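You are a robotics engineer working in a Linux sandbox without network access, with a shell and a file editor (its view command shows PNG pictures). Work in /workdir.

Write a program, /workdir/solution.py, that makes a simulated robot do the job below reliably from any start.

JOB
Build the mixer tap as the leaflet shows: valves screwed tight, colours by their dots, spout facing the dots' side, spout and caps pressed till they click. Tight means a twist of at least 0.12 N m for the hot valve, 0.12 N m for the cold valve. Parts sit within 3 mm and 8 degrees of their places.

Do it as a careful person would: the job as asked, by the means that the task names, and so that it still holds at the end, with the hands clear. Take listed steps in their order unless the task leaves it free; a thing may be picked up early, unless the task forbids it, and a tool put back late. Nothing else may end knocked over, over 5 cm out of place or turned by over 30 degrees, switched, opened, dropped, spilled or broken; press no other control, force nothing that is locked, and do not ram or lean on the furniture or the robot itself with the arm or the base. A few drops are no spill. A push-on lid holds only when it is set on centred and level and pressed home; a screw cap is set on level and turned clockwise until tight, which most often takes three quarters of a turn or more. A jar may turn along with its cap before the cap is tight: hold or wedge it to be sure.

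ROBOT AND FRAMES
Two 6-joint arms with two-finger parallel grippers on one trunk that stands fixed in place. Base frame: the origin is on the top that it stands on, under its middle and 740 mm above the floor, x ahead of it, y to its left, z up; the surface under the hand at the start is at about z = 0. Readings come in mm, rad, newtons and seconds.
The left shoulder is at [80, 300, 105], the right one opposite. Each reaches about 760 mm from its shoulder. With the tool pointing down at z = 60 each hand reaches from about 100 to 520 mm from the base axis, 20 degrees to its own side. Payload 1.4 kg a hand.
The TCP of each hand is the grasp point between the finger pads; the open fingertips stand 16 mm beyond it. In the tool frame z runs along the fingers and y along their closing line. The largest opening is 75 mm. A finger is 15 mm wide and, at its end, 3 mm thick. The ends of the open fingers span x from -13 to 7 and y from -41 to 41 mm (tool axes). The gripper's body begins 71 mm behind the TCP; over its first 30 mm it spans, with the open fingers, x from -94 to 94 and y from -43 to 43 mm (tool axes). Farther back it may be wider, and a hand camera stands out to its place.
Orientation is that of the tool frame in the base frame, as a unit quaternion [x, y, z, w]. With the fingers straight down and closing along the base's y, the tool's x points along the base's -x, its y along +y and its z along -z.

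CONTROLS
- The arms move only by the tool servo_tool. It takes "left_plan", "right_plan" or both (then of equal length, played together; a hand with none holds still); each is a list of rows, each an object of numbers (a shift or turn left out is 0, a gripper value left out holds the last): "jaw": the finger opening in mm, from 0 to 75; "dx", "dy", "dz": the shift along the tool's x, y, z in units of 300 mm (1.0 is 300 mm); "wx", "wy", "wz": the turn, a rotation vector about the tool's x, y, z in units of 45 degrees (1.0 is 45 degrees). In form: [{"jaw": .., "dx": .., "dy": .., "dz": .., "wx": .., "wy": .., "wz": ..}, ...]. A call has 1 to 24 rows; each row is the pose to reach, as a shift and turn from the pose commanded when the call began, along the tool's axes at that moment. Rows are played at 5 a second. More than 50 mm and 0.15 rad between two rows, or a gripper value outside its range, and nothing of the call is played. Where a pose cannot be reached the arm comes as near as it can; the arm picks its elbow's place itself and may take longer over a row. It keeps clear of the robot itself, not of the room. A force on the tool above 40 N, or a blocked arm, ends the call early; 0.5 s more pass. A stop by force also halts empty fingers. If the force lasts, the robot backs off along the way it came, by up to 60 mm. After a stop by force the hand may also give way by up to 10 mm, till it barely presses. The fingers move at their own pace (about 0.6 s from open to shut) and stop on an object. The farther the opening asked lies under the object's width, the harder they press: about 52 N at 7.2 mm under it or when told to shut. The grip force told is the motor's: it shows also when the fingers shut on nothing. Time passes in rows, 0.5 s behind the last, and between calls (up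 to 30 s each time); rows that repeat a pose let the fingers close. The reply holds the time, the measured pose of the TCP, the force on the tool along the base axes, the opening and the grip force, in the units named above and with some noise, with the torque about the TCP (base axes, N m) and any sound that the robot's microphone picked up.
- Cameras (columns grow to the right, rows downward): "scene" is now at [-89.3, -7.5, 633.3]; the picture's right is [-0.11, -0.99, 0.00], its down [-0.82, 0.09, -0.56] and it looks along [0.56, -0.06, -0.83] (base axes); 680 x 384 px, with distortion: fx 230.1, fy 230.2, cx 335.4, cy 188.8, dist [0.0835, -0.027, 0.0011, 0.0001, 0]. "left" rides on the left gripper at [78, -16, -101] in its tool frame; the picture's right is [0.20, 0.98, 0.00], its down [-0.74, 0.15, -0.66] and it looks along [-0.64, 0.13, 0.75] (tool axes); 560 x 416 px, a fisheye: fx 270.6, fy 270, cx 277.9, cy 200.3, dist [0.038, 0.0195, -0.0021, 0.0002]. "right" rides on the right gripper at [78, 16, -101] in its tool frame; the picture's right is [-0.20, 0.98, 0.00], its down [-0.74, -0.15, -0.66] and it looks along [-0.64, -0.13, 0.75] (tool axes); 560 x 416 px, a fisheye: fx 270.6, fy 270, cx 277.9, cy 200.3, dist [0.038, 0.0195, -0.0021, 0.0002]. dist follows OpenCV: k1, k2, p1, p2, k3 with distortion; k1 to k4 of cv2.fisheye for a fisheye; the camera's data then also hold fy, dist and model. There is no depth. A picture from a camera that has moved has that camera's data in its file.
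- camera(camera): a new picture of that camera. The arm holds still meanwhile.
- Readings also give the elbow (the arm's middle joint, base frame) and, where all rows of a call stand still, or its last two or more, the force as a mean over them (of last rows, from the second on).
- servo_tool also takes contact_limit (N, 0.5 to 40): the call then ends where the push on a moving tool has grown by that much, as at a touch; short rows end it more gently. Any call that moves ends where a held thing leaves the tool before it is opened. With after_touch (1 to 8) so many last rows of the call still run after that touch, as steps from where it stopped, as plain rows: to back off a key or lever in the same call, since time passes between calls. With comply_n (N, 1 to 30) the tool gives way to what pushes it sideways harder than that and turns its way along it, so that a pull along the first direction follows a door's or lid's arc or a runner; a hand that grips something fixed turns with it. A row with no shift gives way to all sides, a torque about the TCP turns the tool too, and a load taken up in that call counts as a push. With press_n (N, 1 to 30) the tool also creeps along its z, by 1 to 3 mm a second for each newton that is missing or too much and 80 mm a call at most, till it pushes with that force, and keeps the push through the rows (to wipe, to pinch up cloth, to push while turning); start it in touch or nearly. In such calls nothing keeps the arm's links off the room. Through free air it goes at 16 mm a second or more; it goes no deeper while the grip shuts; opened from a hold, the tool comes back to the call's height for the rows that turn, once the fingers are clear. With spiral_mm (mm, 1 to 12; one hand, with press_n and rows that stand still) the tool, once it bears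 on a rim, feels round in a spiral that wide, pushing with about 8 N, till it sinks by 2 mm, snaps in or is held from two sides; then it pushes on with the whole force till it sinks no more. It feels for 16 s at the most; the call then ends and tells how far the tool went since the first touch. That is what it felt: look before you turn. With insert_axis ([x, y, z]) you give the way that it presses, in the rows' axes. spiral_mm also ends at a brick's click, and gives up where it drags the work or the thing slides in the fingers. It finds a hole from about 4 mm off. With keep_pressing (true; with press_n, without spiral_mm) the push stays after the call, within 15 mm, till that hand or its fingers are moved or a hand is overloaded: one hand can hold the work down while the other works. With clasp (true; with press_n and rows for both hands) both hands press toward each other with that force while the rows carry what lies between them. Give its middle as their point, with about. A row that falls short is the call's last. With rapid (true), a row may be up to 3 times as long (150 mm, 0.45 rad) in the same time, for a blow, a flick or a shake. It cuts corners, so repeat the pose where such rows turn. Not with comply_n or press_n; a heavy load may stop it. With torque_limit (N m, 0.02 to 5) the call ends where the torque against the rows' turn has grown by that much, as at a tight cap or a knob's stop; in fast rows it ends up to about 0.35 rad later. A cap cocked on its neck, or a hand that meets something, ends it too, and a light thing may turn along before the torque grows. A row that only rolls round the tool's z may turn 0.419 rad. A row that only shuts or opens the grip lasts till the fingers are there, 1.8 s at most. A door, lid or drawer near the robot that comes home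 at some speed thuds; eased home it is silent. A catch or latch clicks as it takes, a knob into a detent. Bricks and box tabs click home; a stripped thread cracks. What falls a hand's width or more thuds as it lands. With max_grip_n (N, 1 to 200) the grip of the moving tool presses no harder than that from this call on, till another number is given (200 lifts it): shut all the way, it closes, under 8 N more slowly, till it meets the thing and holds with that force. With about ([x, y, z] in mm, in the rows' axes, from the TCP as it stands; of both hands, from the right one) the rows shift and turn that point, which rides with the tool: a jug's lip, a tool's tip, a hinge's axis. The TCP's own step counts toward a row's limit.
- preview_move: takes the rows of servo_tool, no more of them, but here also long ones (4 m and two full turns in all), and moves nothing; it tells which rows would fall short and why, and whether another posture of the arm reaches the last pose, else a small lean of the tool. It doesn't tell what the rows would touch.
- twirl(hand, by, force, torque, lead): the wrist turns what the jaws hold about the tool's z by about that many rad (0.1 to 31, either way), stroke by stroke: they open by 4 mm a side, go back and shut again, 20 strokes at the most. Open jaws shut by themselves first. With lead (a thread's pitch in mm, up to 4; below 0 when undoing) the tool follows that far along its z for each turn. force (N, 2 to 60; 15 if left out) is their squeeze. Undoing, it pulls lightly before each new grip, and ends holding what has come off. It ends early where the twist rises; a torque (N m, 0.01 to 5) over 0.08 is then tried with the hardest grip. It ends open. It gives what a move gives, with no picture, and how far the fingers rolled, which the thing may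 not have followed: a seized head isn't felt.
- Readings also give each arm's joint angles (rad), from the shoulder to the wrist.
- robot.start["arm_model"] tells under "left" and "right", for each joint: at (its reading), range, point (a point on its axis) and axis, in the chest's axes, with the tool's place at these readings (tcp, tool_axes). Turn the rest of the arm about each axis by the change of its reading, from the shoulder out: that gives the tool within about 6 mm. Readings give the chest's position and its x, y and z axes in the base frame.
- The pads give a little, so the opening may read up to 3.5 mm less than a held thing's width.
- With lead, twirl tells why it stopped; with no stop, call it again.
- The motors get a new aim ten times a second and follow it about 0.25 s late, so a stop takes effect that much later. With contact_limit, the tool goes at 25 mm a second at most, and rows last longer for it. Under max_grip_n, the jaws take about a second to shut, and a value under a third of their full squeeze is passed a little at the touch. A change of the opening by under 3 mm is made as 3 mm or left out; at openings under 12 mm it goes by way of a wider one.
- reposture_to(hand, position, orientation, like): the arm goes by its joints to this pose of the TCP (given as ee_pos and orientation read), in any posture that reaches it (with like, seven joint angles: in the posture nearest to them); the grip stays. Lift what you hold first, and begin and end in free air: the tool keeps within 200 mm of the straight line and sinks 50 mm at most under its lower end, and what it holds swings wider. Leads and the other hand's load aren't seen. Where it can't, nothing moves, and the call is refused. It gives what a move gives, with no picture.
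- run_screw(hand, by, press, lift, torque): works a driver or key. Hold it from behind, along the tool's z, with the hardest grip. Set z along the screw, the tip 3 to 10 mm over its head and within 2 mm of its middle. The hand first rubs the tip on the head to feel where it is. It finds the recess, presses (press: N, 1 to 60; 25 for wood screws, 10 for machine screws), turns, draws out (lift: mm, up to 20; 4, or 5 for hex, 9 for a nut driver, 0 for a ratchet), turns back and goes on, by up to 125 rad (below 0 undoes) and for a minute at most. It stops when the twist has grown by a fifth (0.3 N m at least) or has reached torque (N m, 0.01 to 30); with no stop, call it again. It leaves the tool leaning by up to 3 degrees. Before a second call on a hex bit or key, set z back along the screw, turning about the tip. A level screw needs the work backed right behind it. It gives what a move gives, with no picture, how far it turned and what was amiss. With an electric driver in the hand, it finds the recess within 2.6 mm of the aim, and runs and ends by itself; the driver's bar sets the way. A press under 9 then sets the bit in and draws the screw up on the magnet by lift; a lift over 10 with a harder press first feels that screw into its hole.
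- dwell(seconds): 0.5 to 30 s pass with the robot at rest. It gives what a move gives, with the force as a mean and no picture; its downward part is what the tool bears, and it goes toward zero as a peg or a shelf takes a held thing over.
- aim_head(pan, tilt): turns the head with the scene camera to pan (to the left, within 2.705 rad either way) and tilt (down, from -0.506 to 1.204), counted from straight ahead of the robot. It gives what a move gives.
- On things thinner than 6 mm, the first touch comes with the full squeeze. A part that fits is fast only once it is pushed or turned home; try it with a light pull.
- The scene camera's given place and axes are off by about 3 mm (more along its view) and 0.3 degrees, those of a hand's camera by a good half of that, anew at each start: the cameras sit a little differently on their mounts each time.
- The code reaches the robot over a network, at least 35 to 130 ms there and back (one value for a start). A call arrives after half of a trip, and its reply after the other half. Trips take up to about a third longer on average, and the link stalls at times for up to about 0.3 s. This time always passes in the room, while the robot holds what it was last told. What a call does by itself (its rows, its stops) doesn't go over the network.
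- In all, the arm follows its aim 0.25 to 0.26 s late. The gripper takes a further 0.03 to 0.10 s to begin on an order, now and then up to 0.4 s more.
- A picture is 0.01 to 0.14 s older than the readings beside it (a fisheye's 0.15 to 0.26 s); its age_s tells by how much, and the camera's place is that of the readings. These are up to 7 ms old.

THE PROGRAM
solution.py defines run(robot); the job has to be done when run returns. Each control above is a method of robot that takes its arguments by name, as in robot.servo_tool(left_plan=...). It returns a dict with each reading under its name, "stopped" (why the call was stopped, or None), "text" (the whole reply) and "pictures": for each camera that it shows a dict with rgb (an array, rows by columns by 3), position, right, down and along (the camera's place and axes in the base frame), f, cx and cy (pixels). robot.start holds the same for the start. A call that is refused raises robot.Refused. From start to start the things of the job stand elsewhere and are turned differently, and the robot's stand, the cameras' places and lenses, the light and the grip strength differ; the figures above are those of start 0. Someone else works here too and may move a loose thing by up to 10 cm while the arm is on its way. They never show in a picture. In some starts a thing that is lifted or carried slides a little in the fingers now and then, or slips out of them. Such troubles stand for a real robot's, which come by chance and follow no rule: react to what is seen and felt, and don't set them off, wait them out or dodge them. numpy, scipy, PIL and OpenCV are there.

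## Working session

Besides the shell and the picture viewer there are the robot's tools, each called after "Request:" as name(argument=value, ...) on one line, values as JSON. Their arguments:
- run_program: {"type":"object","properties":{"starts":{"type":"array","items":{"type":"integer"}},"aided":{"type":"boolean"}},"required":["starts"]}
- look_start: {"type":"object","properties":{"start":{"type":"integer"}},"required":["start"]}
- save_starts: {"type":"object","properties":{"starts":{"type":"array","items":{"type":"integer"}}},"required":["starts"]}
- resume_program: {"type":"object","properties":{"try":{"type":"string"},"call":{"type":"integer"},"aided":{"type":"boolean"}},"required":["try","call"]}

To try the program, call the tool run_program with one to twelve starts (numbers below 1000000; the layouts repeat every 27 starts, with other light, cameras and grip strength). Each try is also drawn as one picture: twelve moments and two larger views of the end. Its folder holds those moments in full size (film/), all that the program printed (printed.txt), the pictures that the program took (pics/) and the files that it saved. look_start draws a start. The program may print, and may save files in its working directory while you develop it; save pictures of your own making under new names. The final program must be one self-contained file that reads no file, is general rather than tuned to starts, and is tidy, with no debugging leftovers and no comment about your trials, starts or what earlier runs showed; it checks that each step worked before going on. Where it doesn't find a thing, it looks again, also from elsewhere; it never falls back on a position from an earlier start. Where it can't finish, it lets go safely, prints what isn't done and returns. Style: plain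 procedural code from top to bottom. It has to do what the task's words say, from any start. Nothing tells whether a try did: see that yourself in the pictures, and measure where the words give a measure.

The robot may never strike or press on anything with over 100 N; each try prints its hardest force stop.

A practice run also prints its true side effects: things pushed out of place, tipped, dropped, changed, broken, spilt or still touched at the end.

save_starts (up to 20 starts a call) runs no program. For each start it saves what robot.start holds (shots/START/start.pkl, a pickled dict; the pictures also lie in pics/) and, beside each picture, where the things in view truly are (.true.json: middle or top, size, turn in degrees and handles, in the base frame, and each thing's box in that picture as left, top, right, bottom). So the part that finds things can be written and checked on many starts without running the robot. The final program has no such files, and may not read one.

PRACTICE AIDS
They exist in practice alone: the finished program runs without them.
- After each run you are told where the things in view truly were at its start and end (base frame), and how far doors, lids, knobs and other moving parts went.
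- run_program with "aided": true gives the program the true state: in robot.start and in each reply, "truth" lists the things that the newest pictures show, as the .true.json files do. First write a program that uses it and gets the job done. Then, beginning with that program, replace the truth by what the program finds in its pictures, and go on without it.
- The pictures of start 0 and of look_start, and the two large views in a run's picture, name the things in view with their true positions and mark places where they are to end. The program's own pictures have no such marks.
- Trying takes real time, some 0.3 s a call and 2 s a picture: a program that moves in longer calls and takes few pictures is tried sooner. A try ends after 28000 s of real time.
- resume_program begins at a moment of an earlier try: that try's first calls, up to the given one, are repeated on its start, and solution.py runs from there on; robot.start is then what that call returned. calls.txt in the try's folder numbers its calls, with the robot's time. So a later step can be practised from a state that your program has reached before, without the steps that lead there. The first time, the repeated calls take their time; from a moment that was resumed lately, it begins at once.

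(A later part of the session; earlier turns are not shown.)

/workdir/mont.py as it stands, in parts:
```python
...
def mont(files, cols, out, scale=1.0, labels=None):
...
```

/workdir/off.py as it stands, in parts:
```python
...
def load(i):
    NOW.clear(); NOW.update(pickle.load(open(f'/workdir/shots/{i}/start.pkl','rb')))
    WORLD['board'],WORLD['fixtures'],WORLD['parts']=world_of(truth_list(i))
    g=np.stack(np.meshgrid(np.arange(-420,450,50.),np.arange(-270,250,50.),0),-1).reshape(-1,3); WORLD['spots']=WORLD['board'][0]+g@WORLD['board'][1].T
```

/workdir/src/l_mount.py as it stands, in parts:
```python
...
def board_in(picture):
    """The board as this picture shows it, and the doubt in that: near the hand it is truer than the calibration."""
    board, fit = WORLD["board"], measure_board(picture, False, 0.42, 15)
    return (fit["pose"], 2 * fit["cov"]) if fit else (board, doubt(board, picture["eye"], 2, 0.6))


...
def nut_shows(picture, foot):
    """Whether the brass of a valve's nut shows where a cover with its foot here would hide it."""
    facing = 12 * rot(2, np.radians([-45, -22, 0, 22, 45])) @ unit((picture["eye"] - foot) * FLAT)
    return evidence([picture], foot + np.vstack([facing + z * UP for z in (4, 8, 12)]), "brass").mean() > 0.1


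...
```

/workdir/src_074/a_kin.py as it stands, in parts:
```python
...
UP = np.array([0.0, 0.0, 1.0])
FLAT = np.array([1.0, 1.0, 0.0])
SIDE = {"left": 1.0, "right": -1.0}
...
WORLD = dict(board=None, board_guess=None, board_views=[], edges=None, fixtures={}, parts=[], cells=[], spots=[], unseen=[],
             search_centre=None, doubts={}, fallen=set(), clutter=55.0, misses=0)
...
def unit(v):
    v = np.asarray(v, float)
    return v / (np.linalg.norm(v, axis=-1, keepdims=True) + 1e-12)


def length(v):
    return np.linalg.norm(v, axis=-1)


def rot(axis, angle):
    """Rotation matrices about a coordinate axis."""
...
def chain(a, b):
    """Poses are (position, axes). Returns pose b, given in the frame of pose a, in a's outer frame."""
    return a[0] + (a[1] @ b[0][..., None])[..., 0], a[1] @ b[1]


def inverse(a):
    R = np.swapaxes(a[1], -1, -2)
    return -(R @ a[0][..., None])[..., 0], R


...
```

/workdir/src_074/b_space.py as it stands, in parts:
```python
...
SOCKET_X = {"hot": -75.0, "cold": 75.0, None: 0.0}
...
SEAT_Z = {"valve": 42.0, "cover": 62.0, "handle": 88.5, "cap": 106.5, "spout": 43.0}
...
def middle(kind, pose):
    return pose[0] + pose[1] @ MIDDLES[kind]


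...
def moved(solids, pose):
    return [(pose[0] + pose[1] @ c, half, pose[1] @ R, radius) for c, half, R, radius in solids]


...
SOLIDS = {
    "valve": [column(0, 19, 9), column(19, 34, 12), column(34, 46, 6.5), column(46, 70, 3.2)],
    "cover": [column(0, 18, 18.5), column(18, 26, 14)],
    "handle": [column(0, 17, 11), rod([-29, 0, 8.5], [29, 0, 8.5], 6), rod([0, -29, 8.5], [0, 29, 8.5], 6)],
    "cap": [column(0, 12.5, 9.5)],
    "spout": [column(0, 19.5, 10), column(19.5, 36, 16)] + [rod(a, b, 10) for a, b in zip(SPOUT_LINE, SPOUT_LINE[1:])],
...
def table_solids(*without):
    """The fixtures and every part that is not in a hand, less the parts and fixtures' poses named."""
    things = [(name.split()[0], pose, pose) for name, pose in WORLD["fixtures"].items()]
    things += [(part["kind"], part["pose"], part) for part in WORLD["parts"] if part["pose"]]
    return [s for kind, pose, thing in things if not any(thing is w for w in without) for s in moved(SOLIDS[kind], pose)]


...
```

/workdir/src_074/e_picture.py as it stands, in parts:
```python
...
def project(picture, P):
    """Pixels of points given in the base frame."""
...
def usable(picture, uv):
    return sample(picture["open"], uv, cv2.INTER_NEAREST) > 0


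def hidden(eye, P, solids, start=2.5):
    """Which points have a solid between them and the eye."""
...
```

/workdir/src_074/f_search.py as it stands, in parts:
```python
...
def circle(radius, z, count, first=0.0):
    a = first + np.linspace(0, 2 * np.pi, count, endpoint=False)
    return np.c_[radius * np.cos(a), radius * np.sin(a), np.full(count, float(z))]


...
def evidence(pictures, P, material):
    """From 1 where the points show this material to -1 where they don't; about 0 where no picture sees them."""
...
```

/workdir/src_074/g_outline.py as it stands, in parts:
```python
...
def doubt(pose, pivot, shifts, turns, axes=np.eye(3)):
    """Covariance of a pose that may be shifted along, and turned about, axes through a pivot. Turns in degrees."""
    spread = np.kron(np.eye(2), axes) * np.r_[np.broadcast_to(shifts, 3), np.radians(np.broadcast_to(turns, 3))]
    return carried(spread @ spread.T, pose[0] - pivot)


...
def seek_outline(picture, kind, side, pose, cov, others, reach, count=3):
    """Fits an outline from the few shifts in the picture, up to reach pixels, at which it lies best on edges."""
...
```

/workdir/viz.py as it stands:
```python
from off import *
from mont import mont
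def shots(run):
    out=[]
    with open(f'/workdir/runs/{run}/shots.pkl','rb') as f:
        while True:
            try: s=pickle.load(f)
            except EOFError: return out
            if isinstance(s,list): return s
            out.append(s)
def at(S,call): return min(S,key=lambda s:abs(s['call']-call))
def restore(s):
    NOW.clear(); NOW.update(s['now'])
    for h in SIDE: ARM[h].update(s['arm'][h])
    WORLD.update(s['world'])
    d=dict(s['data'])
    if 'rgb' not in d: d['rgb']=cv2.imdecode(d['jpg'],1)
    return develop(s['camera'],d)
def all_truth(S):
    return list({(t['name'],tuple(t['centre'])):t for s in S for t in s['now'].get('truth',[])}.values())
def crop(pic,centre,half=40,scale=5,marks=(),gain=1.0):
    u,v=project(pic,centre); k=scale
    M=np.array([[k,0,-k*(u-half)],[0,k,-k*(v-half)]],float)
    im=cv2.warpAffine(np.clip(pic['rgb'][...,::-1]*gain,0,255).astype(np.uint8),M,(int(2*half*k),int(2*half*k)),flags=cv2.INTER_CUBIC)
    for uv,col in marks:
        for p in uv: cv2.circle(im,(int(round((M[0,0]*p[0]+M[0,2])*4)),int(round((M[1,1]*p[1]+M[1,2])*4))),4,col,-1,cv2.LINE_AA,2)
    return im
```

```bash
cd /workdir; grep -h "off_seat" runs/07*/log.txt | grep -v None | python3 -c "
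import sys,re,collections,numpy as np
D=collections.defaultdict(list)
for l in sys.stdin:
    k=re.search(r'(valve|cover|handle|cap|spout)',l)[1]; D[k].append(float(l.split('->')[1].strip(' []\n').split(',')[0]))
for k,v in D.items(): print(k,len(v),np.sort(v)[:12].round(1),np.sort(v)[-8:].round(1))
"; grep -H "look_on_seat" runs/07*/log.txt | grep -v -- "->" | cut -c1-100; cat src/g_outline.py
```

```text
valve 92 [-0.8 -0.5 -0.5 -0.4 -0.4 -0.4 -0.3 -0.3 -0.3 -0.3 -0.3 -0.3] [0.6 0.7 3.2 3.2 4.  4.2 4.4 4.8]
cover 81 [-8.  -7.2 -2.5 -1.6 -1.6 -1.6 -1.5 -1.4 -1.3 -1.2 -1.2 -1.1] [-0.3 -0.3 -0.3 -0.2 -0.1 -0.1 -0.1  0.1]
handle 457 [-3.3 -2.  -1.6 -1.5 -1.  -1.  -0.9 -0.9 -0.8 -0.8 -0.7 -0.7] [0.4 0.4 0.4 0.4 0.4 0.5 0.5 0.9]
cap 76 [-3.5 -3.5 -3.4 -3.4 -2.9 -2.9 -2.8 -2.8 -2.8 -2.8 -2.6 -2.6] [-0.7 -0.6 -0.5 -0.4 -0.3 -0.3 -0.3 -0. ]
spout 290 [-6.  -5.6 -4.5 -3.6 -3.2 -3.2 -2.9 -2.9 -2.9 -2.9 -2.8 -2.7] [2.4 2.4 2.4 2.6 2.9 3.1 3.2 3.3]
runs/072_start102/log.txt: 337    look_on_seat valve hot
runs/072_start102/log.txt: 540    look_on_seat cover hot
runs/072_start102/log.txt: 633    look_on_seat handle hot
runs/072_start102/log.txt: 820    look_on_seat cap cold
runs/072_start102/log.txt:1147   look_on_seat cap cold
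runs/072_start102/log.txt:1439   look_on_seat cap cold
runs/072_start109/log.txt: 265    look_on_seat valve cold
runs/072_start109/log.txt: 360    look_on_seat cover hot
runs/072_start109/log.txt: 510    look_on_seat handle cold
runs/072_start109/log.txt: 671    look_on_seat spout None
runs/072_start96/log.txt: 146    look_on_seat valve hot
runs/072_start96/log.txt: 507    look_on_seat handle hot
runs/072_start96/log.txt: 581    look_on_seat cap hot
runs/073_start121/log.txt:1051    look_on_seat handle cold
runs/074_start131/log.txt: 413    look_on_seat cover hot
runs/074_start132/log.txt:1136   look_on_seat cap cold
runs/074_start132/log.txt:1465   look_on_seat cap cold
runs/074_start138/log.txt: 386    look_on_seat cover hot
runs/075_start132/log.txt: 446    look_on_seat handle hot
runs/075_start139/log.txt: 476    look_on_seat valve cold
runs/075_start142/log.txt: 332    look_on_seat cover cold
# ------------------------------------------------------------------ outlines

# An outline is a table of rows: point, tangent, outward direction, and the kind of step the picture shows there.
PLAIN, WARM, RED, BLUE, DARK = range(5)
COLOUR = {"hot": RED, "cold": BLUE, None: PLAIN}
# The share of an outline that has to lie on edges, and the distance over the error across and along a view.
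LEAST_SHARE = {"valve": 0.36, "cover": 0.38, "handle": 0.45, "cap": 0.6, "spout": 0.36, "block": 0.5, "stand": 0.45}
SHARPNESS = np.array([700.0, 700.0, 100.0])
# Profiles of the round parts: pairs of height and radius, from the foot up.
PROFILES = {
    "foot": [(0, 0), (0, 7.4), (1.8, 8.75)],
    "seal": [(2, 8.9), (5.2, 8.9)],
    "thread": [(5.5, 8.75), (18.5, 8.75)],
    "nut": [(19, 8.75), (19, 12.5), (21, 12.5), (34, 11.8), (34, 6.5)],
    "collar": [(34.5, 6.5), (45.8, 6.5), (45.8, 3)],
    "stem": [(46.5, 3), (68.5, 3), (70, 2), (70, 0)],
    "cover": [(0, 0), (0, 18.3), (16, 18.3), (22, 15.5), (26, 9.5), (26, 6.8)],
    "hub": [(0, 0), (0, 11), (17, 11), (17, 4.2)],
    "spoke": [(13, 3.6), (23, 5), (27, 4.8), (28.5, 3.5), (28.5, 0)],
    "cap": [(0, 0), (0, 9.3), (9.8, 9.3), (12.3, 5), (12.3, 0)],
    "spigot": [(0, 0), (0, 10), (19, 10)],
    "bulb": [(19.4, 10), (19.4, 15.9), (28.2, 15.9), (35.5, 9)],
    "outlet": [(80.6, 0), (80.6, 10.8), (94.5, 10.8), (94.5, 9)],
}


def outline(P, tangent, outward, kind):
    return np.column_stack([P, np.broadcast_to(tangent, P.shape), np.broadcast_to(outward, P.shape), np.full(len(P), kind)])


def straight(a, b, outward, kind, gap):
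    count = max(1, int(length(b - a) / gap + 0.5))
    return outline(a + (np.arange(count)[:, None] + 0.5) / count * (b - a), unit(b - a), outward, kind)


def ring(centre, radius, kind, gap=2.5):
    outward = circle(1, 0, max(10, int(2 * np.pi * radius / gap)))
    return outline(centre + radius * outward, np.cross(UP, outward), outward, kind)


def border(eye, z, radius, way, kind):
    """Where a colour ends round a cylinder, upward or downward, on the side that faces the eye."""
    rows = ring(z * UP, radius, kind, 1.6)
    rows = rows[(unit(eye - rows[:, :3]) * rows[:, 6:9]).sum(1) > 0.25]
    rows[:, 6:9] = way * UP
    return rows


def box_outline(eye, centre, half, kind):
    rows, axis = [], np.eye(3)
    for i, j, k in ((0, 1, 2), (1, 2, 0), (2, 0, 1)):
        for a, b in ((1, 1), (1, -1), (-1, 1), (-1, -1)):
            if (a * (eye - centre)[i] > half[i]) != (b * (eye - centre)[j] > half[j]):
                edge = centre + a * half[i] * axis[i] + b * half[j] * axis[j]
                rows.append(straight(edge - half[k] * axis[k], edge + half[k] * axis[k], a * axis[i] + b * axis[j], kind, 5))
    return np.vstack(rows)


def lathe(eye, profile, kind, pose=(np.zeros(3), np.eye(3)), gap=1.6):
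    """The contour of a round body as seen from the eye."""
    eye = (eye - pose[0]) @ pose[1]
    profile, rows = np.array(profile, float), [np.zeros((0, 10))]
    normals = unit(np.diff(profile, axis=0) * [1, -1])
    for (z, r), (z2, r2), (out, up) in zip(profile, profile[1:], normals):
        cosine = (r * out - up * (eye[2] - z)) / (out * np.hypot(*eye[:2]) + 1e-9)
        for angle in np.arctan2(eye[1], eye[0]) + np.arccos([cosine] if abs(cosine) < 1 else []) * np.array([[1], [-1]]):
            for way in rot(2, angle)[:, :, 0]:
                rows.append(straight(r * way + z * UP, r2 * way + z2 * UP, out * way + up * UP, kind, gap))
    for (z, r), below, above in zip(profile[1:], normals, normals[1:]):
        edge = ring(z * UP, r, kind, gap)
        faces = [normal[0] * edge[:, 6:9] + normal[1] * UP for normal in (below, above)]
        facing = [((eye - edge[:, :3]) * face).sum(1) > 0 for face in faces]
        edge[:, 6:9] = faces[0] + faces[1]
        rows.append(edge[(facing[0] != facing[1]) & (below[0] * above[1] > below[1] * above[0])])
    rows = np.vstack(rows)
    return np.c_[pose[0] + rows[:, :3] @ pose[1].T, rows[:, 3:6] @ pose[1].T, rows[:, 6:9] @ pose[1].T, rows[:, 9]]


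def outline_of(kind, side, eye):
    """What a thing shows of its edges, in its own frame, to an eye given in that frame."""
    if kind == "board":
        rows = [box_outline(eye, 7.5 * UP, [134.5, 54.4, 7.5], WARM)]
        rows += [ring(np.array([x, -40.8, 15]), 9.85, colour) for x, colour in ((-75, RED), (75, BLUE))]
        rows += [ring(screw, 3.85, PLAIN) for screw in patch([-122.2, 122.2], [-42, 42], 15.5)]
        rows += [ring(np.array([x, 0, SOCKET_TOP]), r, PLAIN, 3.5) for x in SOCKET_X.values() for r in (19.05, 9.7 if x else 10.5)]
    elif kind == "block":
        rows = [box_outline(eye, 13 * UP, [75, 30, 13], WARM)] + [ring(np.array([x, 0, 26]), 10.5, DARK) for x in BLOCK_HOLES]
    elif kind == "stand":
        rows = [box_outline(eye, centre, half, WARM) for centre, half, _, _ in SOLIDS["stand"][:2]]
        rows += [lathe(eye, [(8, 8), (80, 8)], WARM, (SPOUT_ARC[-1] * FLAT, np.eye(3)), 4)]
    elif kind == "valve":
        rows = [lathe(eye, PROFILES[name], WARM) for name in ("foot", "thread", "nut", "stem")]
        rows += [lathe(eye, PROFILES[name], COLOUR[side]) for name in ("seal", "collar")]
        rows += [border(eye, z, r, way, COLOUR[side]) for z, r, way in ((2, 8.9, -1), (5.2, 8.9, 1), (34, 6.5, -1))]
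    elif kind == "handle":
        rows = [lathe(eye, PROFILES["spoke"], PLAIN, (8.5 * UP, rot(2, a) @ rot(1, np.pi / 2))) for a in YAWS[::6]]
        rows += [lathe(eye, PROFILES["hub"], PLAIN), ring(17 * UP, 4.2, DARK, 1.6)]
    elif kind == "spout":
        line = np.vstack([SPOUT_LINE[:1], SPOUT_ARC, SPOUT_LINE[-1:] + 14 * UP])
        rows = [lathe(eye, [(0, 9), (length(b - a), 9)], PLAIN, (a, turn_onto(UP, b - a)), 3) for a, b in zip(line, line[1:])]
        rows += [lathe(eye, PROFILES["spigot"], WARM, gap=1.2), lathe(eye, PROFILES["bulb"], PLAIN)]
        rows += [lathe(eye, PROFILES["outlet"], PLAIN, (SPOUT_ARC[-1] * FLAT, np.eye(3)))]
    elif kind == "cover":
        rows = [lathe(eye, PROFILES["cover"], PLAIN)]
        rows += [ring(26 * UP, 6.8, DARK, 0.8)] if eye[2] > 26 else [ring(0 * UP, 14.2, PLAIN)] if eye[2] < 0 else []
    else:
        rows = [lathe(eye, PROFILES["cap"], COLOUR[side], gap=1.2)]
    return np.vstack(rows)


def edge_response(picture, uv, normal, kind, width=0.6):
    """The strength of the step across each outline point, where it is of the kind expected."""
    inner, outer = (sample(picture["image"], uv + sign * width * normal, cv2.INTER_CUBIC) for sign in (-1, 1))
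    step = length(inner - outer)
    a, b = uv - (width + 1.4) * normal, uv + (width + 1.4) * normal
    warm, red = (sample(picture[name], a) - sample(picture[name], b) for name in ("warm", "red"))
    gate = np.select([kind == WARM, kind == RED, kind == BLUE, kind == DARK],
                     [warm / 0.08, red / 0.1, -warm / 0.1, (outer - inner).sum(-1) / (step + 1e-6)], 1.0)
    return step * np.clip(gate, 0, 1) * usable(picture, a) * usable(picture, b)


def visible_outline(picture, kind, side, pose, others):
    """Points, pixels, outward normals in the picture and kinds of those outline points that the camera can see."""
    rows = outline_of(kind, side, (picture["eye"] - pose[0]) @ pose[1])
    P = pose[0] + rows[:, :3] @ pose[1].T
    uv = project(picture, P)
    along, outward = (project(picture, P + 0.05 * rows[:, i:i + 3] @ pose[1].T) - uv for i in (3, 6))
    normal = unit(along[:, ::-1] * [-1, 1])
    normal *= np.where((normal * outward).sum(1) < 0, -1, 1)[:, None]
    seen = usable(picture, uv + 2 * normal) & usable(picture, uv - 2 * normal) & (length(along) > 0.01)
    core = [(c, np.maximum(half - 0.5, 0), R, max(r - 1.6, 0)) for c, half, R, r in moved(SOLIDS[kind], pose)]
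    seen[seen] = ~hidden(picture["eye"], P[seen], core + others + picture["solids"])
    return P[seen], uv[seen], normal[seen], rows[seen, 9]


def nudged(pose, change):
    return pose[0] + change[:3], turn(change[3:]) @ pose[1]


def carried(cov, arm):
    """A covariance of shifts and turns about one point, told about a point this far from it."""
    spread = np.block([[np.eye(3), -np.cross(np.eye(3), arm)], [np.zeros((3, 3)), np.eye(3)]])
    return spread @ cov @ spread.T


def doubt(pose, pivot, shifts, turns, axes=np.eye(3)):
    """Covariance of a pose that may be shifted along, and turned about, axes through a pivot. Turns in degrees."""
    spread = np.kron(np.eye(2), axes) * np.r_[np.broadcast_to(shifts, 3), np.radians(np.broadcast_to(turns, 3))]
    return carried(spread @ spread.T, pose[0] - pivot)


def fit_outline(picture, kind, side, pose, cov, others, change=np.zeros(6), reaches=(6, 4, 2.5, 1.5, 1.5)):
    """Moves a pose, as far as its covariance allows, till the thing's outline lies on the picture's edges."""
    prior = np.linalg.inv(cov)
    for reach in reaches:
        now = nudged(pose, change)
        P, uv, normal, kinds = visible_outline(picture, kind, side, now, others)
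        if len(P) < 8:
            return dict(pose=pose, support=0, share=0, strain=0, merit=-99)
        steps, i = np.arange(-reach - 0.5, reach + 0.6, 0.25), np.arange(len(P))
        response = edge_response(picture, uv[:, None] + steps[:, None] * normal[:, None], normal[:, None], kinds[:, None])
        inner = response[:, 1:-1]
        peaks = inner * ((inner >= response[:, :-2]) & (inner > response[:, 2:]))
        j = (np.sqrt(peaks) * np.exp(-0.5 * (steps[1:-1] / reach) ** 2)).argmax(1)
        a, b, c = response[i, j], response[i, j + 1], response[i, j + 2]
        offset = steps[j + 1] + 0.125 * np.clip((a - c) / np.minimum(a - 2 * b + c, -1e-9), -1, 1)
        weight = ramp(peaks[i, j], 0.04, 0.19)
        slope = np.stack([((project(picture, P + 0.05 * e) - uv) * normal).sum(1) / 0.05 for e in np.eye(3)], 1)
        J = np.c_[slope, np.cross(P - now[0], slope)]
        step, scale = np.zeros(6), max(0.5, reach / 3.5)
        for _ in range(6):
            w = 0.25 * weight / (1 + ((offset - J @ step) / scale) ** 2) ** 1.5 / scale ** 2
            info = J.T @ (J * w[:, None])
            step = np.linalg.solve(info + prior, J.T @ (w * offset) - prior @ change)
        change = np.r_[change[:3] + step[:3], turn_vector(turn(step[3:]) @ turn(change[3:]))]
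    support, strain = (weight * np.exp(-0.5 * ((offset - J @ step) / 0.7) ** 2)).sum(), change @ prior @ change
    return dict(pose=nudged(pose, change), change=change, info=info, cov=np.linalg.inv(info + prior), support=support,
                share=support / len(P), strain=strain, merit=support - 0.35 * len(P) - strain / 2)


def seek_outline(picture, kind, side, pose, cov, others, reach, count=3):
    """Fits an outline from the few shifts in the picture, up to reach pixels, at which it lies best on edges."""
    P, uv, normal, kinds = visible_outline(picture, kind, side, pose, others)
    if len(P) < 8:
        return fit_outline(picture, kind, side, pose, cov, others)
    P, uv, normal, kinds = (values[::len(P) // 130 + 1] for values in (P, uv, normal, kinds))
    shifts = np.stack(np.meshgrid(*[np.arange(-reach, reach + 0.1, 2.0)] * 2), -1)
    response = np.minimum(edge_response(picture, uv + shifts[:, :, None], normal, kinds, 1.5), 0.5)
    score = (response @ np.where(kinds == PLAIN, 0.4, 1)).astype(np.float32)
    peaks = score >= cv2.dilate(score, np.ones((5, 5)))
    slope = np.stack([(project(picture, P + 0.05 * e) - uv) / 0.05 for e in np.eye(3)], -1)
    J = np.concatenate([slope, np.cross((P - pose[0])[:, None], slope)], -1).mean(0)
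    gain = cov @ J.T @ np.linalg.inv(J @ cov @ J.T + np.eye(2))
    fits = [fit_outline(picture, kind, side, pose, cov, others, gain @ shift)
            for shift in shifts[peaks][np.argsort(-score[peaks])[:count]]]
    return max(fits, key=lambda fit: fit["merit"])


def refine(picture, kind, side, pose, cov, blur, others, reach):
    """A pose and its covariance, bettered by a picture whose own errors have the covariance blur. None if it doesn't show."""
    way = pose[0] - picture["eye"]
    blur = blur + doubt(pose, pose[0], length(way) / SHARPNESS, 0.3, turn_onto(UP, way))
    fit = seek_outline(picture, kind, side, pose, cov + blur, others, reach)
    if fit["share"] < LEAST_SHARE[kind] or fit["support"] < 8 or fit["strain"] > 16:
        return None
    gain = cov @ np.linalg.inv(cov + blur)
    return dict(fit, pose=nudged(pose, gain @ fit["change"]), cov=cov - gain @ (cov + blur - fit["cov"]) @ gain.T)
```

```bash
cd /workdir; cat off.py; cat mont.py; cat src/j_find.py
```

```text
import glob,json,pickle,time,sys
import numpy as np
for f in sorted(glob.glob('/workdir/'+__import__('os').environ.get('SRC','src')+'/[a-y]_*.py')): exec(compile(open(f).read(),f,'exec'))
np.set_printoptions(precision=2,suppress=True,linewidth=170)
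KINDS={'valve cover':'cover','cross handle':'handle','hot valve':'valve','cold valve':'valve','index cap':'cap','spout':'spout'}
def truth_pose(t):
    R=rot(2,np.radians(t['yaw']))@rot(1,np.radians(t['tilt'])); c=np.array(t['centre'],float); k=KINDS.get(t['name'])
    if k=='spout': return c-R@[0,-43,80.5],R
    if k is None: return c*FLAT,R
    return c-R[:,2]*{'valve':35,'cover':13,'handle':8.5,'cap':6.25}[k],R
def truth_list(i):
    T={}
    for c in ['scene','left','right']:
        for t in json.load(open(f'/workdir/shots/{i}/pics/000_{c}.true.json'))['things']: T[(t['name'],tuple(t['centre']))]=t
    return list(T.values())
def world_of(T):
    sp=[t for t in T if t['name']=='spout'][0]; B=rot(2,np.radians(sp['yaw'])); b=np.array(sp['centre'])*FLAT-B@[200,105,0]
    board=(b,B); F=dict(board=board,block=chain(board,(np.array([-250.,90,0]),np.eye(3))),stand=(truth_pose(sp)[0]*FLAT,B),wall=chain(board,(np.array([0,480.,0]),np.eye(3))))
    P=[]
    for t in T:
        if t['name']=='tap leaflet': F['leaflet']=truth_pose(t)
        else: P.append(dict(kind=KINDS[t['name']],side=t['name'].split()[0] if KINDS[t['name']]=='valve' else None,pose=truth_pose(t),seated=False))
    return board,F,P
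def load(i):
    NOW.clear(); NOW.update(pickle.load(open(f'/workdir/shots/{i}/start.pkl','rb')))
    WORLD['board'],WORLD['fixtures'],WORLD['parts']=world_of(truth_list(i))
    g=np.stack(np.meshgrid(np.arange(-420,450,50.),np.arange(-270,250,50.),0),-1).reshape(-1,3); WORLD['spots']=WORLD['board'][0]+g@WORLD['board'][1].T
import sys, cv2, numpy as np
def mont(files, cols, out, scale=1.0, labels=None):
    ims=[cv2.imread(f) if isinstance(f,str) else f for f in files]
    ims=[cv2.resize(i,None,fx=scale,fy=scale,interpolation=cv2.INTER_CUBIC if scale>1 else cv2.INTER_AREA) for i in ims]
    h=max(i.shape[0] for i in ims); w=max(i.shape[1] for i in ims)
    rows=(len(ims)+cols-1)//cols
    M=np.zeros((rows*h,cols*w,3),np.uint8)
    for k,i in enumerate(ims):
        r,c=divmod(k,cols); M[r*h:r*h+i.shape[0],c*w:c*w+i.shape[1]]=i
        if labels: cv2.putText(M,str(labels[k]),(c*w+4,r*h+16),cv2.FONT_HERSHEY_SIMPLEX,0.55,(0,255,255),1)
    cv2.imwrite(out,M)
if __name__=='__main__':
    mont(sys.argv[4:],int(sys.argv[1]),sys.argv[3],float(sys.argv[2]),[f.split('/')[-1] for f in sys.argv[4:]])
# ------------------------------------------------------------------ finding the loose parts

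CLOSE = 310.0
VALVE_SECTION = np.array([(1, 8.75), (10, 8.75), (20, 12.5), (34, 10.7), (46, 6.5), (52, 3), (58, 3), (64, 3), (69, 3)])


def loose_parts(kind=None, side=None):
    return [part for part in WORLD["parts"] if part["pose"] and not part["seated"]
            and kind in (None, part["kind"]) and (side is None or part["side"] in (None, side))]


def low_parts():
    return [part for part in loose_parts() if not part.get("in_stand")]


def is_known(part):
    return any(part is other for other in WORLD["parts"])


def forget(part):
    WORLD["parts"] = [other for other in WORLD["parts"] if other is not part]


def lying_valve(place):
    """A valve at rest with its middle over a place: on the table, or leaning on a fixture under one end."""
    along, radius = VALVE_SECTION.T
    P = place[0] + (along - 35)[:, None] * place[1][:, 0] + 3 * UP
    low = [shape for shape in table_solids(*WORLD["parts"]) if shape[0][2] < 14]
    z = radius + np.max([(solid_distance(shape, P) < 0) * 2 * shape[0][2] for shape in low], 0)
    lines = [np.polyfit(along[[i, j]], z[[i, j]], 1) for i in range(3) for j in range(3, len(z))]
    line = max(lines, key=lambda line: np.polyval(line, 26))
    axes = place[1] @ rot(1, np.arccos(np.clip(line[0], -0.7, 0.7)))
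    return place[0] + np.polyval(line, 35) * UP - 35 * axes[:, 2], axes


def valve_side(picture, pose):
    """Hot or cold by the colour of a valve's collar; None if neither shows."""
    P = pose[0] + np.vstack([circle(4.8, z, 8) for z in (38, 42, 46)]) @ pose[1].T
    red, blue = (evidence([picture], P, colour).mean() for colour in ("red", "blue"))
    return None if max(red, blue) < -0.55 else "hot" if red > blue else "cold"


def in_view(picture, P, far):
    """Which points the picture shows from no farther than this and not at a flat angle."""
    way = picture["eye"] - P
    seen = usable(picture, project(picture, P)) & (length(way) < far) & (unit(way)[:, 2] > 0.25)
    seen[seen] = ~hidden(picture["eye"], P[seen], table_solids(*low_parts()) + POST + arm_mount(picture["camera"])[:1] + picture["solids"])
    return seen


def well_shown(picture, kind, pose, far):
    P = load_balls(kind, pose)[:, :3]
    return usable(picture, project(picture, P)).mean() > 0.7 and in_view(picture, P, far).mean() > 0.4


def lowest_point(kind, pose):
    balls = load_balls(kind, pose)
    return min(balls[:, :3] - balls[:, 3:] * UP, key=lambda point: point[2])


def leaning_spouts(eye, flat):
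    """Poses of a spout, nearer, farther or propped up, that look from the eye much like this flat one."""
    riser = flat[0] + 50 * flat[1][:, 2]
    poses = [shifted(flat, share * (riser - eye)) for share in (-0.02, 0.025, 0.05)]
    for roll in np.radians([-45, -22, 0, 22, 45]):
        for pitch in np.radians([-20, 0, 20]):
            axes = flat[1] @ rot(1, pitch) @ rot(2, roll)
            pose = riser - 50 * axes[:, 2], axes
            poses.append(shifted(pose, -(eye - riser) / (eye - riser)[2] * lowest_point("spout", pose)[2]))
    return poses


def fallen_guesses(bare, centre, kind):
    """The ways in which a cover, a cap or the spout may have come to rest after a fall."""
    found = []
    if kind == "spout":
        foot, axes = shifted(WORLD["fixtures"]["stand"], HOLE_FLOOR * UP)
        found += [(kind, None, (foot, rot(2, angle) @ axes)) for angle in np.radians(np.arange(-40, 41, 10))]
        for name, way in (("left spout", -1), ("right spout", 1)):
            score, place = locate([bare], name, centre, 300, 3)[0]
            if score > 0.1:
                found += [(kind, None, pose) for pose in leaning_spouts(bare["eye"], on_side(kind, place[0], yaw_of(place[1]), way))]
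    for name in {"cover": ["lying cover", "open cover"], "cap": ["hot cap", "cold cap"]}.get(kind, []):
        side = name.split()[0] if kind == "cap" else None
        for score, (spot, _) in locate([bare], name, centre, 330, 2, count=4):
            poses = [with_middle(kind, spot + MIDDLES[kind], rot(1, np.pi))]
            poses += [on_side(kind, spot, yaw, 1) for yaw in YAWS[::2]] * (name != "open cover")
            found += [(kind, side, pose) for pose in poses] * (score > 0.05)
    return found


def resting_doubt(kind, pose, across, high, tilt):
    """Covariance of the pose of a part at rest. A fallen one may be turned or propped up more than was guessed."""
    if kind == "spout" and not is_upright(pose):
        tilt = 10 if middle(kind, pose)[2] > 16 else tilt
        return doubt(pose, middle(kind, pose), [across + 3, across + 3, high + 3], [tilt, tilt, 5])
    return doubt(pose, middle(kind, pose), [across, across, high], [tilt, tilt, 5 if kind == "valve" or is_upright(pose) else 12])


def guesses(picture):
    """Kinds, sides and poses of what may be parts in a picture."""
    solids = table_solids(*low_parts(), *(WORLD["fixtures"][name] for name in WORLD["fixtures"] if "wall" in name))
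    bare = cover_solids(picture, solids + held_solids() + PLATES + POST[:2], 1.0)
    centre = (picture["eye"] + 130 * picture["axes"][:, 2]) * FLAT
    found = []
    if "block" in WORLD["fixtures"]:
        found += [("valve", None, chain(WORLD["fixtures"]["block"], (np.array([x, 0, HOLE_FLOOR]), np.eye(3)))) for x in BLOCK_HOLES]
    for name in ("hot valve", "cold valve", "handle", "cover", "hot cap", "cold cap"):
        side, kind = name.split() if " " in name else (None, name)
        for score, place in locate([bare], name, centre, 330, 2.5, count=3 if side else 5):
            if score > 0.25 and kind == "valve":
                place = locate([bare], name, place[0], 6, 1, yaw_of(place[1]) + np.radians(np.arange(-12, 13, 2)))[0][1]
                found += [(kind, side, lying_valve((place[0], rot(2, aside) @ place[1]))) for aside in (-0.1, 0, 0.1)]
            elif score > 0.25:
                found.append((kind, side, place))
    spout_taken = any(part["kind"] == "spout" and (part["seated"] or not part["pose"]) for part in WORLD["parts"])
    for kind in WORLD["fallen"] - ({"spout"} if spout_taken else set()):
        found += fallen_guesses(bare, centre, kind)
    return [guess for guess in found if well_shown(picture, guess[0], guess[2], 450)]


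def looks_like_cover(picture, pose):
    """Whether an upright cover's top shows as a dark hole in a lighter rim, or a fallen one shows whole and gleaming."""
    if not is_upright(pose):
        centre = middle("cover", pose)
        face = sample(picture["image"], project(picture, centre + np.vstack([circle(r, 0, 12) for r in (3, 6, 9, 12)]))).mean(1)
        dull, bright = np.percentile(face, [15, 85])
        whole = usable(picture, project(picture, centre + circle(19, 0, 12))).all()
        return whole and (pose[1][2, 2] < -0.7 or bright > max(1.3 * dull, 0.7))
    rings = [pose[0] + circle(r, z, 12) @ pose[1].T for r, z in ((3.5, 26), (9.5, 25))]
    hole, rim = (sample(picture["image"], project(picture, P)).mean(1) for P in rings)
    return np.percentile(rim, 10) > 0.25 + 1.5 * np.percentile(hole, 70)


def recognise(picture):
    """The loose parts whose outlines a picture from a hand shows."""
    others, fits, found = table_solids(*low_parts()) + held_solids(), [], []
    for kind, side, pose in guesses(picture):
        fallen = kind == "spout" or kind != "valve" and not is_upright(pose)
        fit = seek_outline(picture, kind, side, pose, resting_doubt(kind, pose, 4, 1, 1), others, 12 if fallen else 6, 2)
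        if kind == "valve":
            side = valve_side(picture, fit["pose"])
        if (fit["share"] > max(LEAST_SHARE[kind], 0.45 * fallen) and fit["support"] > (70 if kind == "spout" else 22)
                and (kind != "valve" or side) and (kind != "cover" or looks_like_cover(picture, fit["pose"]))):
            rank = fit["merit"] + {"spout": 200 - 0.5 * min(middle(kind, pose)[2], 30), "valve": 30, "cover": 20}.get(kind, 0)
            fits.append((rank - 5 * fallen, kind, side, fit["pose"]))
    for _, kind, side, pose in sorted(fits, key=lambda row: -row[0]):
        centre = middle(kind, pose)
        if all(solid_distance(shape, centre) > 6 and not kind == part["kind"] == "spout"
               for part in found for shape in moved(SOLIDS[part["kind"]], part["pose"])):
            found.append(dict(kind=kind, side=side, pose=pose, seated=False, range=length(centre - picture["eye"])))
    return found


def nearest_turn(kind, pose, like):
    """Of the poses in which a part looks the same, the one turned most like another."""
    axes = pose[1] @ rot(2, SYMMETRY[kind])
    return pose[0], axes[np.argmax((axes * like[1]).sum((1, 2)))]


def note_parts(picture):
    """Brings what is known of the loose parts up to date."""
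    shown = []
    for new in recognise(picture):
        centre = middle(new["kind"], new["pose"])
        same = [part for part in loose_parts(new["kind"], new["side"])
                if part["kind"] == "spout" or length(middle(part["kind"], part["pose"]) - centre) < 25]
        if not same:
            WORLD["parts"].append(new)
        elif new["range"] < max(same[0]["range"], 230):
            same[0].update(new, pose=nearest_turn(new["kind"], new["pose"], same[0]["pose"]))
        shown.append(same[0] if same else new)
    for part in low_parts():
        P = part["pose"][0] + MIDDLES[part["kind"]][2] * part["pose"][1][:, 2] + circle(5, 0, 6)
        if not any(part is other for other in shown) and in_view(picture, P, 400).all() and evidence([picture], P, "table").mean() > 0.6:
            forget(part)
    corners = (WORLD["unseen"][:, None] + circle(30, 8, 4)).reshape(-1, 3)
    WORLD["unseen"] = WORLD["unseen"][~in_view(picture, corners, 360).reshape(-1, 4).all(1)]


def note_fixtures(picture):
    """Looks for the valve block till it has been measured once, and measures it and the spout's stand better."""
    fixtures, doubts = WORLD["fixtures"], WORLD["doubts"]
    if "block" not in doubts:
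        find_fixture(without([picture], "board", "stand", "leaflet"), "block", YAWS[:7:6], 0.6)
    for name, pose in [(name, fixtures[name]) for name in ("block", "stand") if name in fixtures]:
        cov = doubts.get(name, doubt(pose, pose[0], [7, 7, 0.01], [0.01, 0.01, 1.5]))
        if length(pose[0] - picture["eye"]) < 520 and in_view(picture, pose[0] + circle(26, 30, 8), 520).mean() > 0.5:
            blur = doubt(pose, picture["eye"], 1.5, 0.4)
            better = refine(picture, name, None, pose, cov, blur, table_solids(pose) + held_solids(), 16)
            if better:
                fixtures[name], doubts[name] = better["pose"], better["cov"]
    for part in loose_parts("spout"):
        if part.get("in_stand"):
            part["pose"] = shifted(fixtures["stand"], HOLE_FLOOR * UP)


def take_note(picture):
    note_fixtures(picture)
    note_parts(picture)
    return picture


def look_at(target, near, far, *without):
    """A picture of a point from whichever free hand gets a view of it, or None."""
    for hand in sorted(SIDE, key=lambda hand: length(target - arm_foot(hand))):
        if ARM[hand]["calibrated"] and not ARM[hand]["held"] and park(OTHER[hand]):
            q, score = view_options(hand, target, near, far, *without)
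            if any(travel(hand, q[k], 75) for k in np.argsort(-score)[:2]):
                return take_note(photograph(hand))
    return None


def inspect(part):
    """Looks at a part from close by, and forgets it if it isn't there."""
    target = middle(part["kind"], part["pose"])
    for near, far in ((150, 240), (200, CLOSE - 10)):
        part["range"] = 999
        look_at(target, near, far, part)
        if part["range"] < CLOSE or not is_known(part):
            return
    forget(part)


def search_again(centre):
    """Counts the whole table as unseen, to be searched outward from a point."""
    cells = WORLD["cells"]
    free = np.min([solid_distance(shape, cells + 10 * UP) for shape in table_solids(*WORLD["parts"]) + POST], 0) > 0
    near = np.min([length(cells - arm_foot(hand)) for hand in SIDE], 0) < 800
    WORLD["unseen"] = cells[free & near][np.argsort(length(cells[free & near] - centre))]
    WORLD["search_centre"] = centre


def count_as_fallen(part, point):
    """Has a part searched for outward from a point, and from now on in all the ways in which it may lie."""
    forget(part)
    WORLD["fallen"].add(part["kind"])
    search_again(point * FLAT)


def find_parts(kind, side, count):
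    """Loose parts of a kind, each seen from close by. Searches the table till there are that many."""
    while True:
        sure = [part for part in loose_parts(kind, side) if part["range"] < CLOSE]
        unsure = [part for part in loose_parts(kind, side) if part["range"] >= CLOSE]
        if len(sure) >= count or not (unsure or len(WORLD["unseen"])):
            return sure
        if unsure:
            inspect(min(unsure, key=lambda part: part["range"]))
        else:
            cell, WORLD["unseen"] = WORLD["unseen"][0], WORLD["unseen"][1:]
            if not look_at(cell, 240, 330):
                WORLD["unseen"] = WORLD["unseen"][length(WORLD["unseen"] - cell) > 75]


def survey_parts():
    """Calibrates both arms on the board, then finds every part. False if neither arm could be calibrated."""
    WORLD["parts"].append(dict(kind="spout", side=None, pose=shifted(WORLD["fixtures"]["stand"], HOLE_FLOOR * UP),
                               seated=False, in_stand=True, range=0))
    pictures = []
    for hand in SIDE:
        park(OTHER[hand])
        pictures += calibrate(hand)
    pictures = [picture for picture in pictures if ARM[picture["camera"]]["calibrated"]]
    search_again(WORLD["board"][0])
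    for note in (place_camera, note_fixtures, note_parts):
        for picture in pictures:
            note(picture)
    if pictures:
        for kind, side in dict.fromkeys((kind, side if kind in ("valve", "cap") else None) for kind, side in STEPS):
            find_parts(kind, side, 2 if kind in ("cover", "handle") else 1)
    WORLD["clutter"] = 26.0
    return bool(pictures)
```

```bash
cd /workdir; cat > os1.py <<'E'
from viz import *
import os
ORDER=['valve','cover','handle','cap']
def raw(picture,part):
    kind, board = part["kind"], board_in(picture)[0]
    seat = chain(board, chain(inverse(WORLD["board"]), part["pose"]))
    others = table_solids(part, WORLD["board"]) + moved(SOLIDS["board"], board)
    cov = doubt(seat, seat[0], (0.4,0.4,5), [0.5, 0.5, 5])
    fit = seek_outline(picture, kind, part["side"], seat, cov, others, 14)
    nut = kind=='cover' and nut_shows(picture, seat[0])
    return dict(share=fit['share'],support=fit['support'],high=(fit['pose'][0]-seat[0])[2],nut=bool(nut),strain=fit['strain'],board=board is not WORLD['board'],
        dist=length(picture['eye']-seat[0]),el=unit(picture['eye']-seat[0])[2])
out=[]
for run in sys.argv[2:]:
    S=shots(run)
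    for s in S:
        if s['camera']=='scene' or not s['world'].get('parts') or s['arm'][s['camera']]['held'] or any(w in s['tag'] for w in('survey','feed','press_home','screw_down','take_again')): continue
        if any(s['arm'][h]['held'] for h in SIDE): continue
        pic=None
        for side in ('hot','cold',None):
            seated=[p for p in s['world']['parts'] if p['seated'] and p['seated'][1]==side]
            kinds=ORDER if side else ['spout']
            n=len(seated)
            for kind,present in ([(kinds[n-1],True)] if n else [])+([(kinds[n],False)] if n<len(kinds) else []):
                if pic is None: pic=restore(s)
                WORLD['parts']=list(s['world']['parts'])
                seat=chain(WORLD['board'],(np.array([SOCKET_X[side],0,SEAT_Z[kind]]),np.eye(3)))
                c=middle(kind,seat)
                if not(130<length(c-pic['eye'])<300 and usable(pic,project(pic,c+circle(20,0,8))).all()): continue
                if present: part=[p for p in seated if p['seated'][0]==kind][0]
                else:
                    part=dict(kind=kind,side=side if kind in('valve','cap') else None,pose=seat,seated=(kind,side)); WORLD['parts'].append(part)
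                if hidden(pic['eye'],c[None]+np.array([[0,0,6.]]),table_solids(*[p for p in WORLD['parts'] if p['seated'] and p['seated'][1]==side],WORLD['board'])+pic['solids']).any(): continue
                out.append(dict(raw(pic,part),run=run,call=s['call'],kind=kind,side=side,present=present,tag=s['tag']))
    pickle.dump(out,open(sys.argv[1],'wb'))
E
(timeout 560 python3 os1.py /tmp/osA.pkl $(ls runs | grep -E "^075") > /tmp/a.txt 2>&1 &) ; timeout 560 python3 os1.py /tmp/osB.pkl $(ls runs | grep -E "^074") ; sleep 20; cat /tmp/a.txt
```

```text
(no output)
```

```bash
cd /workdir; sleep 45; ps aux | grep os1 | head -3; cat > os2.py <<'E'
import pickle,numpy as np
np.set_printoptions(precision=2,suppress=True,linewidth=200)
D=pickle.load(open('/tmp/osA.pkl','rb'))+pickle.load(open('/tmp/osB.pkl','rb'))
LS={"valve": 0.36, "cover": 0.38, "handle": 0.45, "cap": 0.6, "spout": 0.36}
for k in LS:
    for pr in (True,False):
        A=[d for d in D if d['kind']==k and d['present']==pr and not (d['run']=='075_start142' and k=='cover' and d['side']=='cold' and pr)]
        ok=[d for d in A if d['share']>=LS[k] and not(d['nut'] and d['high']<5)]
        print(k,pr,len(A),'pass',len(ok),'share',np.percentile([d['share'] for d in A],[5,25,50,75,95,100]) if A else '', 'high',np.percentile([d['high'] for d in ok],[0,2,10,50,90,98,100]) if ok else '')
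        if not pr:
            for d in sorted(ok,key=lambda d:-d['high'])[:14]: print('     ',d['run'],d['call'],d['side'],'sh %.2f sup %d high %.1f dist %d el %.2f'%(d['share'],d['support'],d['high'],d['dist'],d['el']),d['board'],d['tag'][-20:])
E
python3 os2.py
```

```text
agent    23440  0.0  0.0   4320  2696 ?        S    03:24   0:00 grep os1
valve True 98 pass 95 share [0.42 0.52 0.58 0.62 0.67 0.76] high [-0.55 -0.46 -0.3   0.03  0.38  0.64  0.74]
valve False 25 pass 0 share [0.03 0.06 0.1  0.11 0.17 0.17] high 
cover True 105 pass 100 share [0.45 0.55 0.59 0.65 0.71 0.8 ] high [-2.46 -1.78 -1.3  -0.91 -0.38  0.1   0.35]
cover False 98 pass 3 share [0.29 0.38 0.41 0.44 0.56 0.67] high [-15.61 -15.08 -12.98  -2.47  -2.12  -2.05  -2.03]
      075_start139 477 cold sh 0.45 sup 49 high -2.0 dist 200 el 0.69 True n_place/look_on_seat
      075_start139 483 cold sh 0.41 sup 49 high -2.5 dist 226 el 0.99 True look_on_seat/look_at
      075_start139 480 cold sh 0.55 sup 38 high -15.6 dist 160 el 0.93 True look_on_seat/look_at
handle True 125 pass 108 share [0.41 0.49 0.55 0.59 0.64 0.66] high [-1.51 -0.99 -0.7  -0.31  1.22  2.06  2.55]
handle False 97 pass 0 share [0.17 0.24 0.28 0.31 0.37 0.43] high 
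cap True 314 pass 306 share [0.69 0.79 0.86 0.9  0.94 0.96] high [-3.54 -3.12 -2.36 -0.74  0.5   2.24  6.16]
cap False 114 pass 0 share [0.   0.04 0.1  0.18 0.26 0.36] high 
spout True 44 pass 43 share [0.45 0.54 0.59 0.69 0.74 0.78] high [-7.84 -6.26 -4.13 -2.94 -1.67  1.26  1.51]
spout False 139 pass 0 share [0.07 0.13 0.16 0.2  0.27 0.35] high 
```

```bash
cd /workdir; cat > os3.py <<'E'
from viz import *
S=shots('075_start142'); ims=[];lab=[]
for c in (303,333,336,338,339):
    s=at(S,c); pic=restore(s); board=board_in(pic)[0]
    foot=chain(board,(np.array([75. if c>303 else -75,0,62]),np.eye(3)))[0]
    facing = 12 * rot(2, np.radians([-45, -22, 0, 22, 45])) @ unit((pic["eye"] - foot) * FLAT)
    P=foot + np.vstack([facing + z * UP for z in (4, 8, 12)])
    print(c,evidence([pic],P,'brass').mean(),length(pic['eye']-foot),unit(pic['eye']-foot)[2])
    ims.append(crop(pic,foot+10*UP,40,4,[(project(pic,P),(0,255,0))])); lab.append(c)
mont(ims,3,'v/a.png',1,lab)
E
python3 os3.py; grep -n "def evidence" -A22 src/*.py; grep -n "SEAT_Z =" src/*.py; grep -n "brass" src/e_picture.py src/f_search.py
```

```text
303 -0.99600637 166.45769587879707 0.6863450676170951
333 0.99142253 165.16609501879887 0.5416137197572426
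336 0.72481346 177.2240741117997 0.9806110998265163
338 0.031526502 223.12902244129708 0.9993082096314065
339 0.0132188555 223.28756954288312 0.9993002548114059
src/f_search.py:68:def evidence(pictures, P, material):
src/f_search.py-69-    """From 1 where the points show this material to -1 where they don't; about 0 where no picture sees them."""
src/f_search.py-70-    total, seen = 0, 0
src/f_search.py-71-    for picture in pictures:
src/f_search.py-72-        uv = project(picture, P)
src/f_search.py-73-        known = usable(picture, uv)
src/f_search.py-74-        total, seen = total + known * (2 * sample(picture["stuff"][material], uv) - 1), seen + known
src/f_search.py-75-    return np.where(seen > 0, total / np.maximum(seen, 1), 0 if material == "table" else -0.3).astype(np.float32)
src/f_search.py-76-
src/f_search.py-77-
src/f_search.py-78-def on_table(P, margin):
src/f_search.py-79-    if WORLD["edges"] is None:
src/f_search.py-80-        return np.ones(P.shape[:-1], bool)
src/f_search.py-81-    xy = ((P - WORLD["board"][0]) @ WORLD["board"][1])[..., :2]
src/f_search.py-82-    return ((xy > WORLD["edges"][0] + margin) & (xy < WORLD["edges"][1] - margin)).all(-1)
src/f_search.py-83-
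src/f_search.py-84-
src/f_search.py-85-def table_edge(pictures, outward):
src/f_search.py-86-    """How far from the board the table's colour ends in one of the board's directions."""
src/f_search.py-87-    origin, axes = WORLD["board"]
src/f_search.py-88-    distances = np.arange(150, 900, 6.0)
src/f_search.py-89-    P = origin + (distances[:, None, None] * outward + np.arange(-330, 450, 10.0)[:, None] * np.abs(outward[[1, 0, 2]])) @ axes.T
src/f_search.py-90-    votes = 0
src/b_space.py:8:SEAT_Z = {"valve": 42.0, "cover": 62.0, "handle": 88.5, "cap": 106.5, "spout": 43.0}
src/e_picture.py:95:                brass=ramp(warm, 0.12, 0.24) * (1 - ruddy), blue=ramp(warm, -0.04, -0.13))
src/f_search.py:42:        ("brass", 0.35, np.vstack([patch([-26, -20], [-5, 0, 5], 14), patch([-13, -6], [-8, 0, 8], 13)])),
src/f_search.py:43:        (colour, 0.25, patch([4, 8], [-2, 2], 11)), (colour, 0.05, patch([-31], [-3, 3], 16)), ("brass", 0.1, patch([17, 24, 31], [0], 8)),
src/f_search.py:44:        ("brass", -0.25, np.vstack([patch([-27, -8], [-19, 19], 12), patch([8, 24], [-13, 13], 9), patch([-45], [0], 12)]))]
src/f_search.py:49:    ("brass", 0.25, np.array([(0, y, z) for y in (-5, 5) for z in (4, 13)])),
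```

View /workdir/v/a.png

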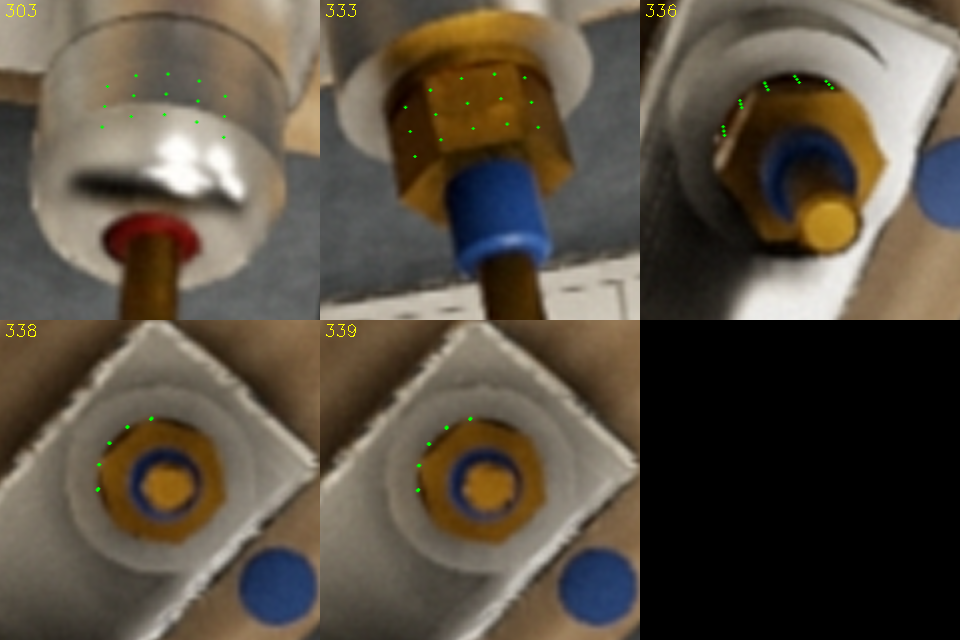

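```bash
cd /workdir; cat > os4.py <<'E'
from viz import *
D=pickle.load(open('/tmp/osA.pkl','rb'))+pickle.load(open('/tmp/osB.pkl','rb'))
D=[d for d in D if d['kind']=='cover' and not (d['run']=='075_start139' and 470<d['call']<490)]
R={True:[],False:[]}
for run in sorted({d['run'] for d in D}):
    S=shots(run)
    for d in [d for d in D if d['run']==run]:
        pic=restore(at(S,d['call'])); board=board_in(pic)[0]
        foot=chain(board,(np.array([SOCKET_X[d['side']],0,62.]),np.eye(3)))[0]
        way=rot(2, np.radians([-45, -22, 0, 22, 45])) @ unit((pic["eye"] - foot) * FLAT)
        e=[evidence([pic],foot + np.vstack([r*way + z * UP for z in zs]),'brass').mean() for r,zs in((12,(4,8,12)),(9.5,(5,9,13)))]
        pr=d['present'] and not(run=='075_start142' and d['side']=='cold')
        R[pr].append(e+[d['el']])
for pr in R:
    A=np.array(R[pr]); print(pr,len(A)); print(np.percentile(A,[0,1,5,25,50,75,95,99,100],axis=0).T)
E
python3 os4.py
```

```text
True 105
[[-1.   -1.   -1.   -1.   -1.   -1.   -0.96  0.98  1.  ]
 [-1.   -1.   -1.   -1.   -1.   -1.   -0.96  1.    1.  ]
 [-0.01  0.19  0.25  0.48  0.62  0.68  0.84  0.99  1.  ]]
False 98
[[ 0.01  0.03  0.55  0.92  0.99  1.    1.    1.    1.  ]
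 [ 0.32  0.4   0.68  0.89  1.    1.    1.    1.    1.  ]
 [-0.01  0.23  0.36  0.61  0.79  0.9   0.9   1.    1.  ]]
```

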